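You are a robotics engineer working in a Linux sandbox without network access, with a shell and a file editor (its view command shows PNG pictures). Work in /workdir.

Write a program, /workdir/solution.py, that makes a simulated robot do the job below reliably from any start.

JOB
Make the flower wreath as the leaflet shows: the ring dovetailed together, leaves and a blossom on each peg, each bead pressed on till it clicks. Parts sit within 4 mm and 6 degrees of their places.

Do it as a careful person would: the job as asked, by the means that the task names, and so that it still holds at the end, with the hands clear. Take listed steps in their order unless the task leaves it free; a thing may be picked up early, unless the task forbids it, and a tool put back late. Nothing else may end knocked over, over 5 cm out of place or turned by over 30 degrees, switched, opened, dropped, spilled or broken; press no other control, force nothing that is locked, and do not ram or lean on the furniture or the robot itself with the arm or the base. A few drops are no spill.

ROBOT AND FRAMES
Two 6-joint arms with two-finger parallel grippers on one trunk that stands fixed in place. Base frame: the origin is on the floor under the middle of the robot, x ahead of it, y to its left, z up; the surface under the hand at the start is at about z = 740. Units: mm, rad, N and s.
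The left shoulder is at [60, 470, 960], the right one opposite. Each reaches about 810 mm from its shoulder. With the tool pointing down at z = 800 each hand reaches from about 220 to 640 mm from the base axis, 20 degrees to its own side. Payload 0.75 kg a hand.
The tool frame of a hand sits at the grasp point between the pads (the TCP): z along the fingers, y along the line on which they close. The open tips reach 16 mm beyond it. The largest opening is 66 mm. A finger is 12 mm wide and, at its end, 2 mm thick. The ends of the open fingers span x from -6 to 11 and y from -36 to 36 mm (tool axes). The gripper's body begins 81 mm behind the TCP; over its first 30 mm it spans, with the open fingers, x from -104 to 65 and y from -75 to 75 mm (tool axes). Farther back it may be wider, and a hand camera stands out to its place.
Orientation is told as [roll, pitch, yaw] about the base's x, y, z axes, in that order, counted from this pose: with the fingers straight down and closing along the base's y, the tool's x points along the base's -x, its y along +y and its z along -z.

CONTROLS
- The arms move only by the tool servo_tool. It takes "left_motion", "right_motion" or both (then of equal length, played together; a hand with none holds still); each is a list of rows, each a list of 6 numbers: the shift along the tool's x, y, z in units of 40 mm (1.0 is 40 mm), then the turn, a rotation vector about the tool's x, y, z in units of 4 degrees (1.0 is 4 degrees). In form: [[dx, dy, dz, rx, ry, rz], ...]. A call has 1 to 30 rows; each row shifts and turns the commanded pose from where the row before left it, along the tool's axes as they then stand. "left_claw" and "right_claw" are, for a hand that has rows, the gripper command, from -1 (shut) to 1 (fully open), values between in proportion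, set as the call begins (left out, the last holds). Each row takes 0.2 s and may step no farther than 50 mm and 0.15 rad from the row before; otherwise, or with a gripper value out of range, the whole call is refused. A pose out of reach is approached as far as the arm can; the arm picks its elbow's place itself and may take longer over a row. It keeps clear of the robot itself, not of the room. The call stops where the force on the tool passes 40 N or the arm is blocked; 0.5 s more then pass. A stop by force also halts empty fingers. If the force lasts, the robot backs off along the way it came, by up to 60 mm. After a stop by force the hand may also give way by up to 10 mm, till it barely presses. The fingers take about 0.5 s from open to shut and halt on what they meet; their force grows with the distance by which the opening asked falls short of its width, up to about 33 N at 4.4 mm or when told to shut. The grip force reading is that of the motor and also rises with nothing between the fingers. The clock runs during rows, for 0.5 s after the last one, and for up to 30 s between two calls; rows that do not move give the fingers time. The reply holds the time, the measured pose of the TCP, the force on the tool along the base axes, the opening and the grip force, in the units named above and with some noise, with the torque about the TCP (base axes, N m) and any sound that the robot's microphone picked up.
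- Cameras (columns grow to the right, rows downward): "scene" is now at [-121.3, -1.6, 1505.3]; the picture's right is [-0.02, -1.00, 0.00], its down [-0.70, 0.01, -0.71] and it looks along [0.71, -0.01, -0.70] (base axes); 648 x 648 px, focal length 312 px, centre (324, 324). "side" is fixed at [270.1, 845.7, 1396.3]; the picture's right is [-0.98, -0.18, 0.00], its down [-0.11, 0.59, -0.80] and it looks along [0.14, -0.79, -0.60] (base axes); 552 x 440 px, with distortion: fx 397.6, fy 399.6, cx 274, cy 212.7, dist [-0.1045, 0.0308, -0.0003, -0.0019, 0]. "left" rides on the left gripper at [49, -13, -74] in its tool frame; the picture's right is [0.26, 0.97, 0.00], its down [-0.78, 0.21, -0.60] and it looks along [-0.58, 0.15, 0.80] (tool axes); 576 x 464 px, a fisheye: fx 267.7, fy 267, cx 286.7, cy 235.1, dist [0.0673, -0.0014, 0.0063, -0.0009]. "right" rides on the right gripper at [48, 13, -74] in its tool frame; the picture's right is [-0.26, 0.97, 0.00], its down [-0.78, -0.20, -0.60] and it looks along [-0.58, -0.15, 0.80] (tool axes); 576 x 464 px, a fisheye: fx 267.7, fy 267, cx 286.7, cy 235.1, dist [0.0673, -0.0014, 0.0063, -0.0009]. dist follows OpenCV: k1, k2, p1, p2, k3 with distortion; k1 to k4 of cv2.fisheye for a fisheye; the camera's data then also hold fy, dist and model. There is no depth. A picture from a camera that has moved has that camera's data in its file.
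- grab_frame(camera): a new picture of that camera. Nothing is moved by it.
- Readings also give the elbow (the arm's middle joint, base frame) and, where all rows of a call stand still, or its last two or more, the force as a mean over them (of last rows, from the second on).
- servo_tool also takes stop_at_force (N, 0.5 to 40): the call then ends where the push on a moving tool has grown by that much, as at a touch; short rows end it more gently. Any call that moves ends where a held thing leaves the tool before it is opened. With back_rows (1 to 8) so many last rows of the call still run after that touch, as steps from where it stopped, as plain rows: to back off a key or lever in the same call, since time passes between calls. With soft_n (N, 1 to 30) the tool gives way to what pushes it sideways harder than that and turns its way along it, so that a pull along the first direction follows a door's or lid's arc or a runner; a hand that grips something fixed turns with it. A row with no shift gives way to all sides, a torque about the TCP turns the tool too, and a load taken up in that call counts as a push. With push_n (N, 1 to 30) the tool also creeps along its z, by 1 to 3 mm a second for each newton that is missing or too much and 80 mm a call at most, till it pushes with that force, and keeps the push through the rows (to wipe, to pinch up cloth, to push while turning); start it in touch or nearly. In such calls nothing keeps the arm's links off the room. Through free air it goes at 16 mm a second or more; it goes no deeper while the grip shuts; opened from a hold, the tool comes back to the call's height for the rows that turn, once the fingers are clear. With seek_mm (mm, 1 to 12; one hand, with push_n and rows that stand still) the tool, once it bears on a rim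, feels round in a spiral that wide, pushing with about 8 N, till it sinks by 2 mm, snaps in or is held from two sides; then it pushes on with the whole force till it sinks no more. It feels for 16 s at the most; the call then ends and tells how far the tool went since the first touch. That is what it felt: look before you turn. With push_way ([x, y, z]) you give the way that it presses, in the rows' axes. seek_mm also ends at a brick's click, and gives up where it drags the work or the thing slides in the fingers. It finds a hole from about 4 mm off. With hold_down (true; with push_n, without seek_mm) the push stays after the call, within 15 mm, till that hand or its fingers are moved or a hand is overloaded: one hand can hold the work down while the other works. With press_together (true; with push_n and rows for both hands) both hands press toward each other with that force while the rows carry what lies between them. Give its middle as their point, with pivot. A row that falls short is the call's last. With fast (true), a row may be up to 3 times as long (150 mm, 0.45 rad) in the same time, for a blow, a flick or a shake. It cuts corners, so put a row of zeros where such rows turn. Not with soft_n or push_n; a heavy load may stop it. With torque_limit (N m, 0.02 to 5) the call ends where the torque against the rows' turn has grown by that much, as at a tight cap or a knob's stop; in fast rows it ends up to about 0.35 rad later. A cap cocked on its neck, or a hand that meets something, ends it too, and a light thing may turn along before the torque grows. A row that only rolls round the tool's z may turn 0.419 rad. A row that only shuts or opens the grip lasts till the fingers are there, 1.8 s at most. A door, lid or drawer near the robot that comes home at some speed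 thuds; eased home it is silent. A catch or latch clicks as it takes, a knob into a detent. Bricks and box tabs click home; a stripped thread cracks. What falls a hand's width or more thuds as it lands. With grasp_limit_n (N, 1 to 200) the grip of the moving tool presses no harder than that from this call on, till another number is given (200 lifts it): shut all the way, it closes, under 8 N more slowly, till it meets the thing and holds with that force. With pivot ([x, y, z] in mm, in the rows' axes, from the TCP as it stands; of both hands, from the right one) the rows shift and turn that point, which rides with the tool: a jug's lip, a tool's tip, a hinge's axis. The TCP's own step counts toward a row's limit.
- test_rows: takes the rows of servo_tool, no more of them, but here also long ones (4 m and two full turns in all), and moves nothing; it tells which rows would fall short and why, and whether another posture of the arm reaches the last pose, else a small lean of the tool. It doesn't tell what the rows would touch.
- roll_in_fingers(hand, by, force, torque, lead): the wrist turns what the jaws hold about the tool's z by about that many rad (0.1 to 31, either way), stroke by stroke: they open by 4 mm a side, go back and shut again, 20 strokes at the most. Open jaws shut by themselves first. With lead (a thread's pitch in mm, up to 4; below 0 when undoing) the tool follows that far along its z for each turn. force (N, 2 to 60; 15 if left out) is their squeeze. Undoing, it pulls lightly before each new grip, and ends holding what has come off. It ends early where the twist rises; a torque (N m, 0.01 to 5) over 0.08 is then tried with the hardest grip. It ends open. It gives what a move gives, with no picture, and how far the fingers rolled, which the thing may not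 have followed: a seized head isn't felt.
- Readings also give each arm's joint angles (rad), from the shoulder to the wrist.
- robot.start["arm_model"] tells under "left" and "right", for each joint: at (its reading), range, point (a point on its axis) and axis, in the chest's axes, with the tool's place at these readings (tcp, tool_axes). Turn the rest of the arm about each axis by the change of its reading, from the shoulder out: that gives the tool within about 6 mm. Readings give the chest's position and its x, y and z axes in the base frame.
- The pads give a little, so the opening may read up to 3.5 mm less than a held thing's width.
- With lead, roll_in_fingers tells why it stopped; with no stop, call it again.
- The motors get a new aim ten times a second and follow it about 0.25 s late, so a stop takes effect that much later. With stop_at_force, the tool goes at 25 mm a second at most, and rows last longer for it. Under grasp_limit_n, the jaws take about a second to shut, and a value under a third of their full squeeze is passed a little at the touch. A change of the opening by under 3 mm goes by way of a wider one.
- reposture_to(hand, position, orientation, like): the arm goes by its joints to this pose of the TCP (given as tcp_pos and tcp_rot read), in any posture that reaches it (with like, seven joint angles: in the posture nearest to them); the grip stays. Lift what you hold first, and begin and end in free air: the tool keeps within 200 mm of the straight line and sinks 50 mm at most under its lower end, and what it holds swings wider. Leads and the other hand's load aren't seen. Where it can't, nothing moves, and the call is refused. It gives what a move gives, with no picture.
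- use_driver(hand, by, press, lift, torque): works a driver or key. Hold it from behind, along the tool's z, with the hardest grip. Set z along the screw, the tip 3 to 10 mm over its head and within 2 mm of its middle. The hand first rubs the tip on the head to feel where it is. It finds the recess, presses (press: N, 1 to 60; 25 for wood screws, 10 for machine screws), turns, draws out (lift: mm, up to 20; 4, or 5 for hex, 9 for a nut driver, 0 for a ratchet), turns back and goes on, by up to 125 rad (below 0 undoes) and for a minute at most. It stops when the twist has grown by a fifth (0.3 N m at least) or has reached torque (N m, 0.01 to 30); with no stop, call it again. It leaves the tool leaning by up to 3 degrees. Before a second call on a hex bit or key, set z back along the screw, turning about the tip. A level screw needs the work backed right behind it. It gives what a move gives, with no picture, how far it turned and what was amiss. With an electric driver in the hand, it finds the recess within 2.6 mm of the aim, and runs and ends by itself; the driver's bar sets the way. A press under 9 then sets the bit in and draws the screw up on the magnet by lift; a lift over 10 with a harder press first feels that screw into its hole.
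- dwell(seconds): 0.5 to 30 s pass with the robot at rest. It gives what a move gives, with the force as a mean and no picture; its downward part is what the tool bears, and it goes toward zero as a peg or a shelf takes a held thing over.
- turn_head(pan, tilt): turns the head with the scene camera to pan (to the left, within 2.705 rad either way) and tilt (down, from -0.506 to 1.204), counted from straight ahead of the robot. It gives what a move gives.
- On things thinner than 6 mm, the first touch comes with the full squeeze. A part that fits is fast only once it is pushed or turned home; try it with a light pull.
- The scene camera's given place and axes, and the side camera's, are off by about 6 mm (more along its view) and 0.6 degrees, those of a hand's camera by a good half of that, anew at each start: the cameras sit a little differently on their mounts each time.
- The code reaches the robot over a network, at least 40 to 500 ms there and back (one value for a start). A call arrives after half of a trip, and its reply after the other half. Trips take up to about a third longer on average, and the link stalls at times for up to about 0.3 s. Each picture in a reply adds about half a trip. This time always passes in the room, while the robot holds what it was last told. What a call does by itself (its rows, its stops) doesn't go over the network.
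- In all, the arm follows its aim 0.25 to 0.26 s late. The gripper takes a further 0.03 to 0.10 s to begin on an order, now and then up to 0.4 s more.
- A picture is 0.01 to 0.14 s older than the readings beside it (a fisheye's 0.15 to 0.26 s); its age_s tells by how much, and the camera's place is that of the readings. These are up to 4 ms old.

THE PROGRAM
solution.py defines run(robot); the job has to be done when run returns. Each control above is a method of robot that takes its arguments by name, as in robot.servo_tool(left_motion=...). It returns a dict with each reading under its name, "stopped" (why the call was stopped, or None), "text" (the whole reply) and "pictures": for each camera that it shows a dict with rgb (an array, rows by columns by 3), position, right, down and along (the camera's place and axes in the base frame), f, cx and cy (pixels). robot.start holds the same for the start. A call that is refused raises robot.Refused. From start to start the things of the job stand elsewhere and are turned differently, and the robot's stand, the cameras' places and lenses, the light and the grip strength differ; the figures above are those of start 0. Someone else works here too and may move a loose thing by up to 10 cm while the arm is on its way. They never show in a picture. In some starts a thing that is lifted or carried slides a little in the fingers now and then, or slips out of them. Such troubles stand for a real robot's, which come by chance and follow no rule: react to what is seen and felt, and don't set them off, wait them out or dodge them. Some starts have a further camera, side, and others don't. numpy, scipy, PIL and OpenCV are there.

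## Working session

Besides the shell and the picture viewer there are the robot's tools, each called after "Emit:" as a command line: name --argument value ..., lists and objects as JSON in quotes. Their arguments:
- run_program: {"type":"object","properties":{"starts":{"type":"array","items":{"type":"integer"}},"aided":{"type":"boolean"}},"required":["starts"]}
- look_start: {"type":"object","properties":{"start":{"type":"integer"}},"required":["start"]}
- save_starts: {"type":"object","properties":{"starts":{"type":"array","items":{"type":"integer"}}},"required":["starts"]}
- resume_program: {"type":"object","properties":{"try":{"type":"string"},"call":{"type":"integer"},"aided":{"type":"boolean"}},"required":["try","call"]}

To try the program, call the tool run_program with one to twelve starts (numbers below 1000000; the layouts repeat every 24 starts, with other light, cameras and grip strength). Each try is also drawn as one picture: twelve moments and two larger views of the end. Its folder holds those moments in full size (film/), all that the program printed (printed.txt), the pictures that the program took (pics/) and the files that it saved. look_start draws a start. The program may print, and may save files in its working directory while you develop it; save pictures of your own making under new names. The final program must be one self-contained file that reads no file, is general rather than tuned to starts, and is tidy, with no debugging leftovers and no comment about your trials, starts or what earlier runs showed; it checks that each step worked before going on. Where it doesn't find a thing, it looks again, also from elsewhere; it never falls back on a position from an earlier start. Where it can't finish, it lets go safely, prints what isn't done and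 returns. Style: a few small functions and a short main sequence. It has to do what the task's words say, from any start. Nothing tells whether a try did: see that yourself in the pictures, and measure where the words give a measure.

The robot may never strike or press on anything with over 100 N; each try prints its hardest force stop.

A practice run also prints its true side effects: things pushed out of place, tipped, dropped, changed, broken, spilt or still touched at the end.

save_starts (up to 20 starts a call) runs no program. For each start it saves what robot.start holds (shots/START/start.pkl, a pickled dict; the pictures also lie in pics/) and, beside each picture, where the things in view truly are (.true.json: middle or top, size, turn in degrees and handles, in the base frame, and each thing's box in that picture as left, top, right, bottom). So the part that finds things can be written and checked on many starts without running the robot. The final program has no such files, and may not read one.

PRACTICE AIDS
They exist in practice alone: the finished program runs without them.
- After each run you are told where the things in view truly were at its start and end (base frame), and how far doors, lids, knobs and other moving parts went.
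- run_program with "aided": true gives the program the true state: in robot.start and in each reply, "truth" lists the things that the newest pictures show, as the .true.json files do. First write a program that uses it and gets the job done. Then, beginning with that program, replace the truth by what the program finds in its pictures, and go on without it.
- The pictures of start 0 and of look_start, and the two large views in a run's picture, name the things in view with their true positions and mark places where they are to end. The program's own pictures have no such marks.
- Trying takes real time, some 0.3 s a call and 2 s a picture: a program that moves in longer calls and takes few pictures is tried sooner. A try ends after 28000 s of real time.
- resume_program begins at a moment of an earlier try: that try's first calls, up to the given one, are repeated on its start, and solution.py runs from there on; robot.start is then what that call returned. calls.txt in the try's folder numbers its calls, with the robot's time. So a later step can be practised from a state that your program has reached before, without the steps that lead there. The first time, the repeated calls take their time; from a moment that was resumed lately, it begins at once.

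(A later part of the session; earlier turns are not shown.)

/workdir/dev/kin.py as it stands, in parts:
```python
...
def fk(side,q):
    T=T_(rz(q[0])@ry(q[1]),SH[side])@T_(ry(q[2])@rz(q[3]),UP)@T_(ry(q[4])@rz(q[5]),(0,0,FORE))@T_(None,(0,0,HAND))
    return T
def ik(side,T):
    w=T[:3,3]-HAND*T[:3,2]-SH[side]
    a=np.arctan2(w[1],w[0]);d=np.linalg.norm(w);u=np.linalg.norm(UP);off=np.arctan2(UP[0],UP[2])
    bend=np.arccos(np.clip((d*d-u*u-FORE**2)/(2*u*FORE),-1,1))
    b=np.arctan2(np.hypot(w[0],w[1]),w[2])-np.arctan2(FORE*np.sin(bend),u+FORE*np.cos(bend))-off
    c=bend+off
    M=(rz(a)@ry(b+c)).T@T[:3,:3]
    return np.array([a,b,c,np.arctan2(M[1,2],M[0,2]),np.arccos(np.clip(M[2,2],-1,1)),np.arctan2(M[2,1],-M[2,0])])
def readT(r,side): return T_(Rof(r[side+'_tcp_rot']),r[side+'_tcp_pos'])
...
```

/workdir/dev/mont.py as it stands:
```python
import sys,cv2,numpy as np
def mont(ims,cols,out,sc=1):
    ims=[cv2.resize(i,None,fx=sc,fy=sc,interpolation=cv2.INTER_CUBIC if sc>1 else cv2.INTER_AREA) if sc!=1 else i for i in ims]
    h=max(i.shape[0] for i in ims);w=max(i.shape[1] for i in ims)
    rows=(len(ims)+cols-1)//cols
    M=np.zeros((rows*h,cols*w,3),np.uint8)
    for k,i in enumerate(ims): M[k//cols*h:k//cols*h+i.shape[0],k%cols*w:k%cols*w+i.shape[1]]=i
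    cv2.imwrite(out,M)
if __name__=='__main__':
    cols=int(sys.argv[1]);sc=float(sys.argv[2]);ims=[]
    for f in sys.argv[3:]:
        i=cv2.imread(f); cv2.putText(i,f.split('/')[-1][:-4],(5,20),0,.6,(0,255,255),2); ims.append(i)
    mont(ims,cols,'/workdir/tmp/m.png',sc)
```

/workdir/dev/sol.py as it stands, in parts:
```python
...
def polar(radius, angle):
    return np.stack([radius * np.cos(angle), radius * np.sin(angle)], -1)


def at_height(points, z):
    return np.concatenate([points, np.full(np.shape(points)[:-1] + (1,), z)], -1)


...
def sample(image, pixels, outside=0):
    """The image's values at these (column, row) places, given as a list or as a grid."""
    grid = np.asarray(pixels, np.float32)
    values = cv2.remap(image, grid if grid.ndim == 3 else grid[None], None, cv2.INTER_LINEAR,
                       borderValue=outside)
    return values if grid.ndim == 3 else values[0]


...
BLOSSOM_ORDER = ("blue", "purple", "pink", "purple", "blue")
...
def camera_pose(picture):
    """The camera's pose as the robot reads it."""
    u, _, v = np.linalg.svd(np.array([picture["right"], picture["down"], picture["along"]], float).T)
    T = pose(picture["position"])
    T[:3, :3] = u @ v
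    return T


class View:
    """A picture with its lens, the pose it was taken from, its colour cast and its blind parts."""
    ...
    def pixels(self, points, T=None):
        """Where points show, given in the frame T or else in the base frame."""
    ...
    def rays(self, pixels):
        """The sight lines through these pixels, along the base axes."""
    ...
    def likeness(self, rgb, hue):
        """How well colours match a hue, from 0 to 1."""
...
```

View /workdir/tmp/m.png

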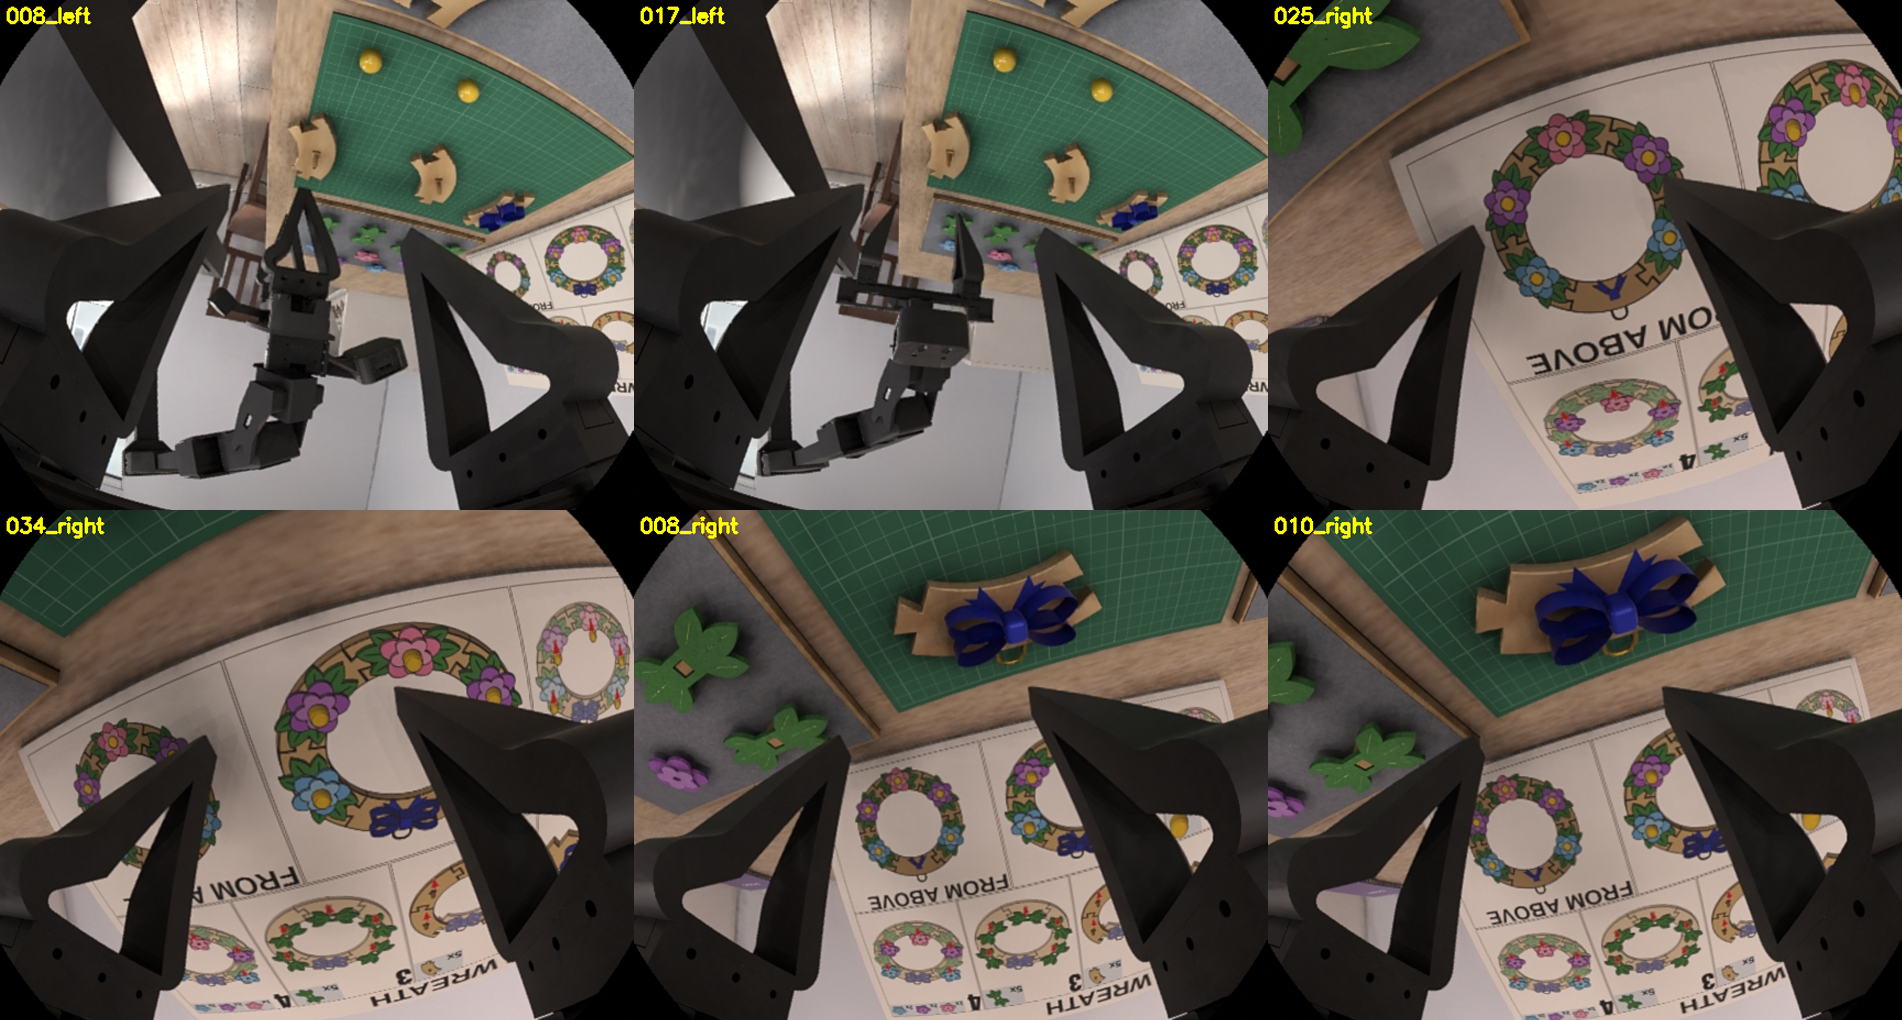

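```bash
cd /workdir && cat > dev/a.py <<'E'
from sol import *
from mont import mont
import pickle,json
np.set_printoptions(precision=1,suppress=True)
o=[e for e in pickle.load(open('/workdir/runs/012_start0/log.pkl','rb')) if e['kind']=='pic']
p=o[0]['pic'];v=View(p,camera_pose(p),0)
for n,px,y in(('tip',(303,188),-57),('fingerbaseL',(272,287),-40),('fingerbaseR',(333,290),-40),('housing outer',(402,339),-69),('housing outer far',(385,337),-111),('housing in',(345,355),-111),('housing top',(408,365),-69),('lens',(208,302),-70),('lens low',(222,288),-77),('wrist',(300,400),-65)):
    r=v.rays(np.array(px)/1.1);e=v.T[:3,3];print(n,e+r*(y-e[1])/r[1])
p=o[2]['pic'];v=View(p,np.eye(4),0)
px=(np.array([(1669,238),(1649,159),(1563,138),(1507,203),(1537,279)])-(1268,0))/1.1
r=v.rays(px);u=r[:,:2]/r[:,2:]
Hm=cv2.findHomography(polar(95,radians(90+60*np.arange(1,6))),u)[0]
X,Y=np.meshgrid(np.arange(-150,150,.35),np.arange(150,-150,-.35))
P=np.stack([X,Y,X*0+1],-1)@Hm.T
im=np.uint8(np.clip(sample(v.rgb,v.pixels(P))*1.5,0,255)[...,::-1]).copy()
for k,hue in enumerate(BLOSSOM_ORDER,1):
    a=radians(np.arange(360.));c=polar(95,radians(90+60*k))
    m=sum(v.likeness(sample(v.rgb,v.pixels(at_height(c+polar(R,a),1)@Hm.T)),hue) for R in(22,23,24,25))
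    z=(m*np.exp(5j*a)).sum();print(k,hue,np.degrees(np.angle(z))/5%72,abs(z),'rel radial',(np.degrees(np.angle(z))/5-90-60*k)%72)
# leaflet lean
s=pickle.load(open('/workdir/runs/008_start2/log.pkl','rb'))[7]['pictures']['scene'];v=View(s,camera_pose(s),0);e=v.T[:3,3]
R=v.rays((np.array([(1400,252),(1484,248),(1391,184),(1483,182)])-(1166,0))/.9)
B=e+R[:2]*((740-e[2])/R[:2,2:]);print(B,norm(B[0]-B[1]))
for z in(950,980,1010,1040): Tt=e+R[2:]*((z-e[2])/R[2:,2:]);print(Tt,norm(Tt[0]-Tt[1]))
cv2.imwrite('/workdir/tmp/m.png',im)
E
rm -f tmp/m.png; python3 dev/a.py
```

```text
tip [329.8 -57.  843.3]
fingerbaseL [321.6 -40.  928.4]
fingerbaseR [362.9 -40.  922.3]
housing outer [435.  -69.  947.5]
housing outer far [ 438.4 -111.   946.8]
housing in [ 401.  -111.   969.1]
housing top [444.  -69.  968.5]
lens [276.9 -70.  945.8]
lens low [284.1 -77.  932.5]
wrist [ 357.9  -65.  1005.2]
1 blue 4.626397272410285 244.0017131427511 rel radial 70.62639727241029
2 purple 66.51861207526728 378.66428721819653 rel radial 0.5186120752672991
3 pink 54.51161569936948 408.40036198051166 rel radial 0.5116156993694858
4 purple 42.239045284556425 413.17199102482334 rel radial 0.23904528455642549
5 blue 29.824927208179748 392.7068199710084 rel radial 71.82492720817976
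[[ 726.   294.6  740. ]
 [ 757.2 -136.5  740. ]] 432.24711649417736
[[1009.2  344.   950. ]
 [1031.2 -131.7  950. ]] 476.24140628930786
[[ 946.7  325.1  980. ]
 [ 967.4 -124.4  980. ]] 450.0358997069908
[[ 884.1  306.2 1010. ]
 [ 903.7 -117.2 1010. ]] 423.83039312467383
[[ 821.5  287.2 1040. ]
 [ 839.9 -110.  1040. ]] 397.6248865423567
```

View /workdir/tmp/m.png

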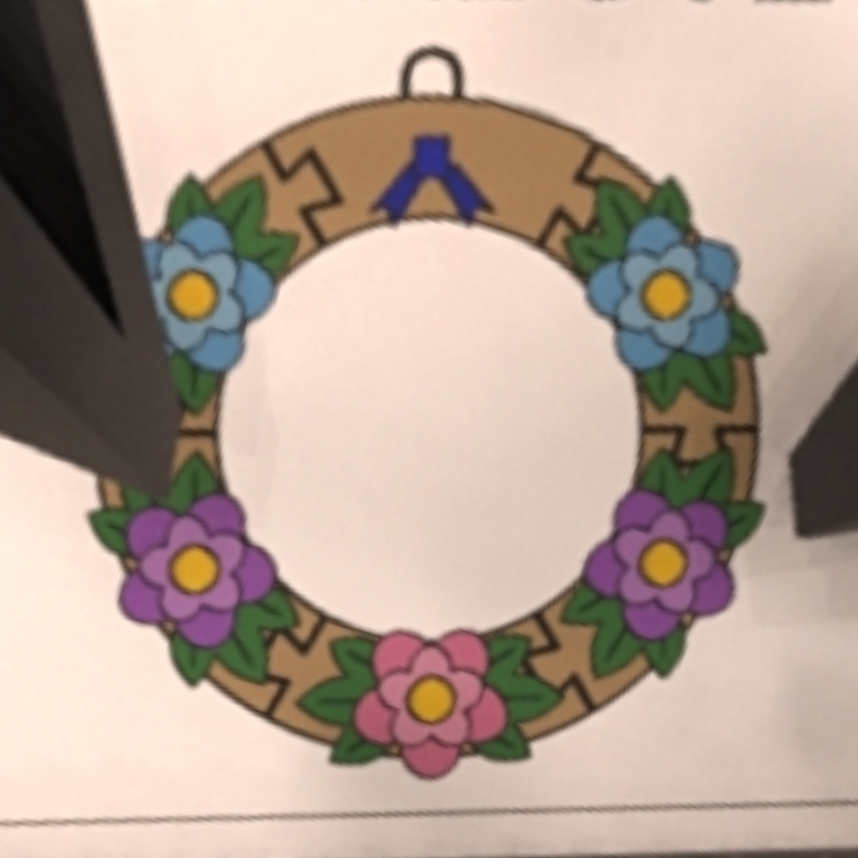

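```bash
cd /workdir
cat > dev/fitfric.py <<'E'
from kin import *
np.set_printoptions(precision=1,suppress=True,linewidth=200)
def jac(h,q):
    A=fk(h,q);return np.array([np.r_[(B[:3,3]-A[:3,3])/1000,Rot.from_matrix(B[:3,:3]@A[:3,:3].T).as_rotvec()] for B in [fk(h,q+1e-5*e) for e in np.eye(6)]]).T/1e-5
X=[];Y=[];G=[]
W=np.diag([1/.8]*3+[1/4.]*3)
for s in(8,9,34):
  o=pickle.load(open(f'/workdir/runs/009_start{s}/log.pkl','rb'))
  for h in('left','right'):
    for e in o:
        if e['tag'] not in('minus','plus','step'): continue
        q=ik(h,readT(e['r'],h));J=jac(h,q);lag=1e3*(ik(h,e['cmd'][h])-q);sg=-1 if e['tag']=='minus' else 1
        load=J[2]*2
        el=-(300*np.sin(q[1])+59.55*np.cos(q[1]))/500;wr=-300*np.sin(q[1]+q[2])/500
        load[1]=el*1.4+wr*.6+.3*load[4];load[2]=wr+.5*load[4]
        F=np.c_[np.eye(6)*sg,np.diag(load)[:,1:5],np.diag(abs(load))[:,1:5]*sg,np.eye(6)[:,[1,1,2,4]]*[1,wr,1,1]]
        X.append(W@J@F);Y.append(W@J@lag);G.append((s,h,sg))
X=np.array(X);Y=np.array(Y)
for n in(14,18):
    w=np.linalg.lstsq(X.reshape(-1,18)[:,:n],Y.ravel(),rcond=None)[0];print('f',w[:6],'sag',w[6:10],'mu',w[10:14],w[14:]);R=(Y-X[...,:n]@w)@np.linalg.inv(W);print(R.std(0))
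for g in sorted(set(G)): m=[x==g for x in G];print(g,R[m].mean(0),R[m].std(0))
E
python3 dev/fitfric.py
```

```text
f [ 2.7 14.4  3.1  1.8  3.1  2.8] sag [26.4 15.7 20.6  9.5] mu [ 4.9  5.4  1.3 -8.3] []
[1.1 1.  1.6 2.7 4.4 2.4]
f [ 2.7 16.6  6.9  1.9  3.1  2.8] sag [30.8  9.5 19.7  6. ] mu [ 3.2 -2.4  1.1 -7.7] [-11.5 -27.5  -3.1   0.5]
[1.1 1.1 1.5 2.7 4.3 2.4]
(8, 'left', -1) [-0.6  0.1 -0.8  1.   2.8  0. ] [0.9 0.9 1.7 2.3 3.9 2. ]
(8, 'left', 1) [ 0.3  0.2  0.5  0.1  0.4 -0.5] [0.9 0.7 1.3 2.4 3.9 2.6]
(8, 'right', -1) [ 0.2  1.2 -0.5  0.6  0.9 -0. ] [1.3 1.1 2.2 3.1 5.  2.5]
(8, 'right', 1) [ 0.1  0.6  0.1 -0.   0.3 -0.7] [1.  1.  1.7 2.2 4.6 2.5]
(9, 'left', -1) [-0.2 -0.5 -0.1  1.   0.9  0.9] [0.7 0.7 1.  2.4 2.8 2.4]
(9, 'left', 1) [ 0.4 -0.3  0.3  1.9 -0.9  0.7] [0.8 0.5 1.3 2.1 3.9 2.3]
(9, 'right', -1) [-0.4  0.5  1.4 -0.3 -2.3 -0.2] [0.8 0.6 1.1 2.4 3.1 2.1]
(9, 'right', 1) [-0.6  0.4  0.1 -2.3  1.2 -0.4] [0.9 0.6 1.6 2.7 5.1 2.5]
(34, 'left', -1) [ 0.3 -0.9 -0.5 -0.4 -0.4 -0.5] [1.1 1.3 1.3 2.3 2.5 1.9]
(34, 'left', 1) [ 0.5 -1.1 -0.2 -1.   0.1 -0.1] [1.3 1.1 1.4 2.3 4.2 2.1]
(34, 'right', -1) [ 0.6  0.2  0.5 -1.2 -1.5 -0.3] [0.9 1.2 1.6 2.2 3.7 2.2]
(34, 'right', 1) [ 0.1  0.1 -0.6 -1.6  1.7 -0.7] [1.4 1.1 1.4 2.5 4.  2.1]
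```

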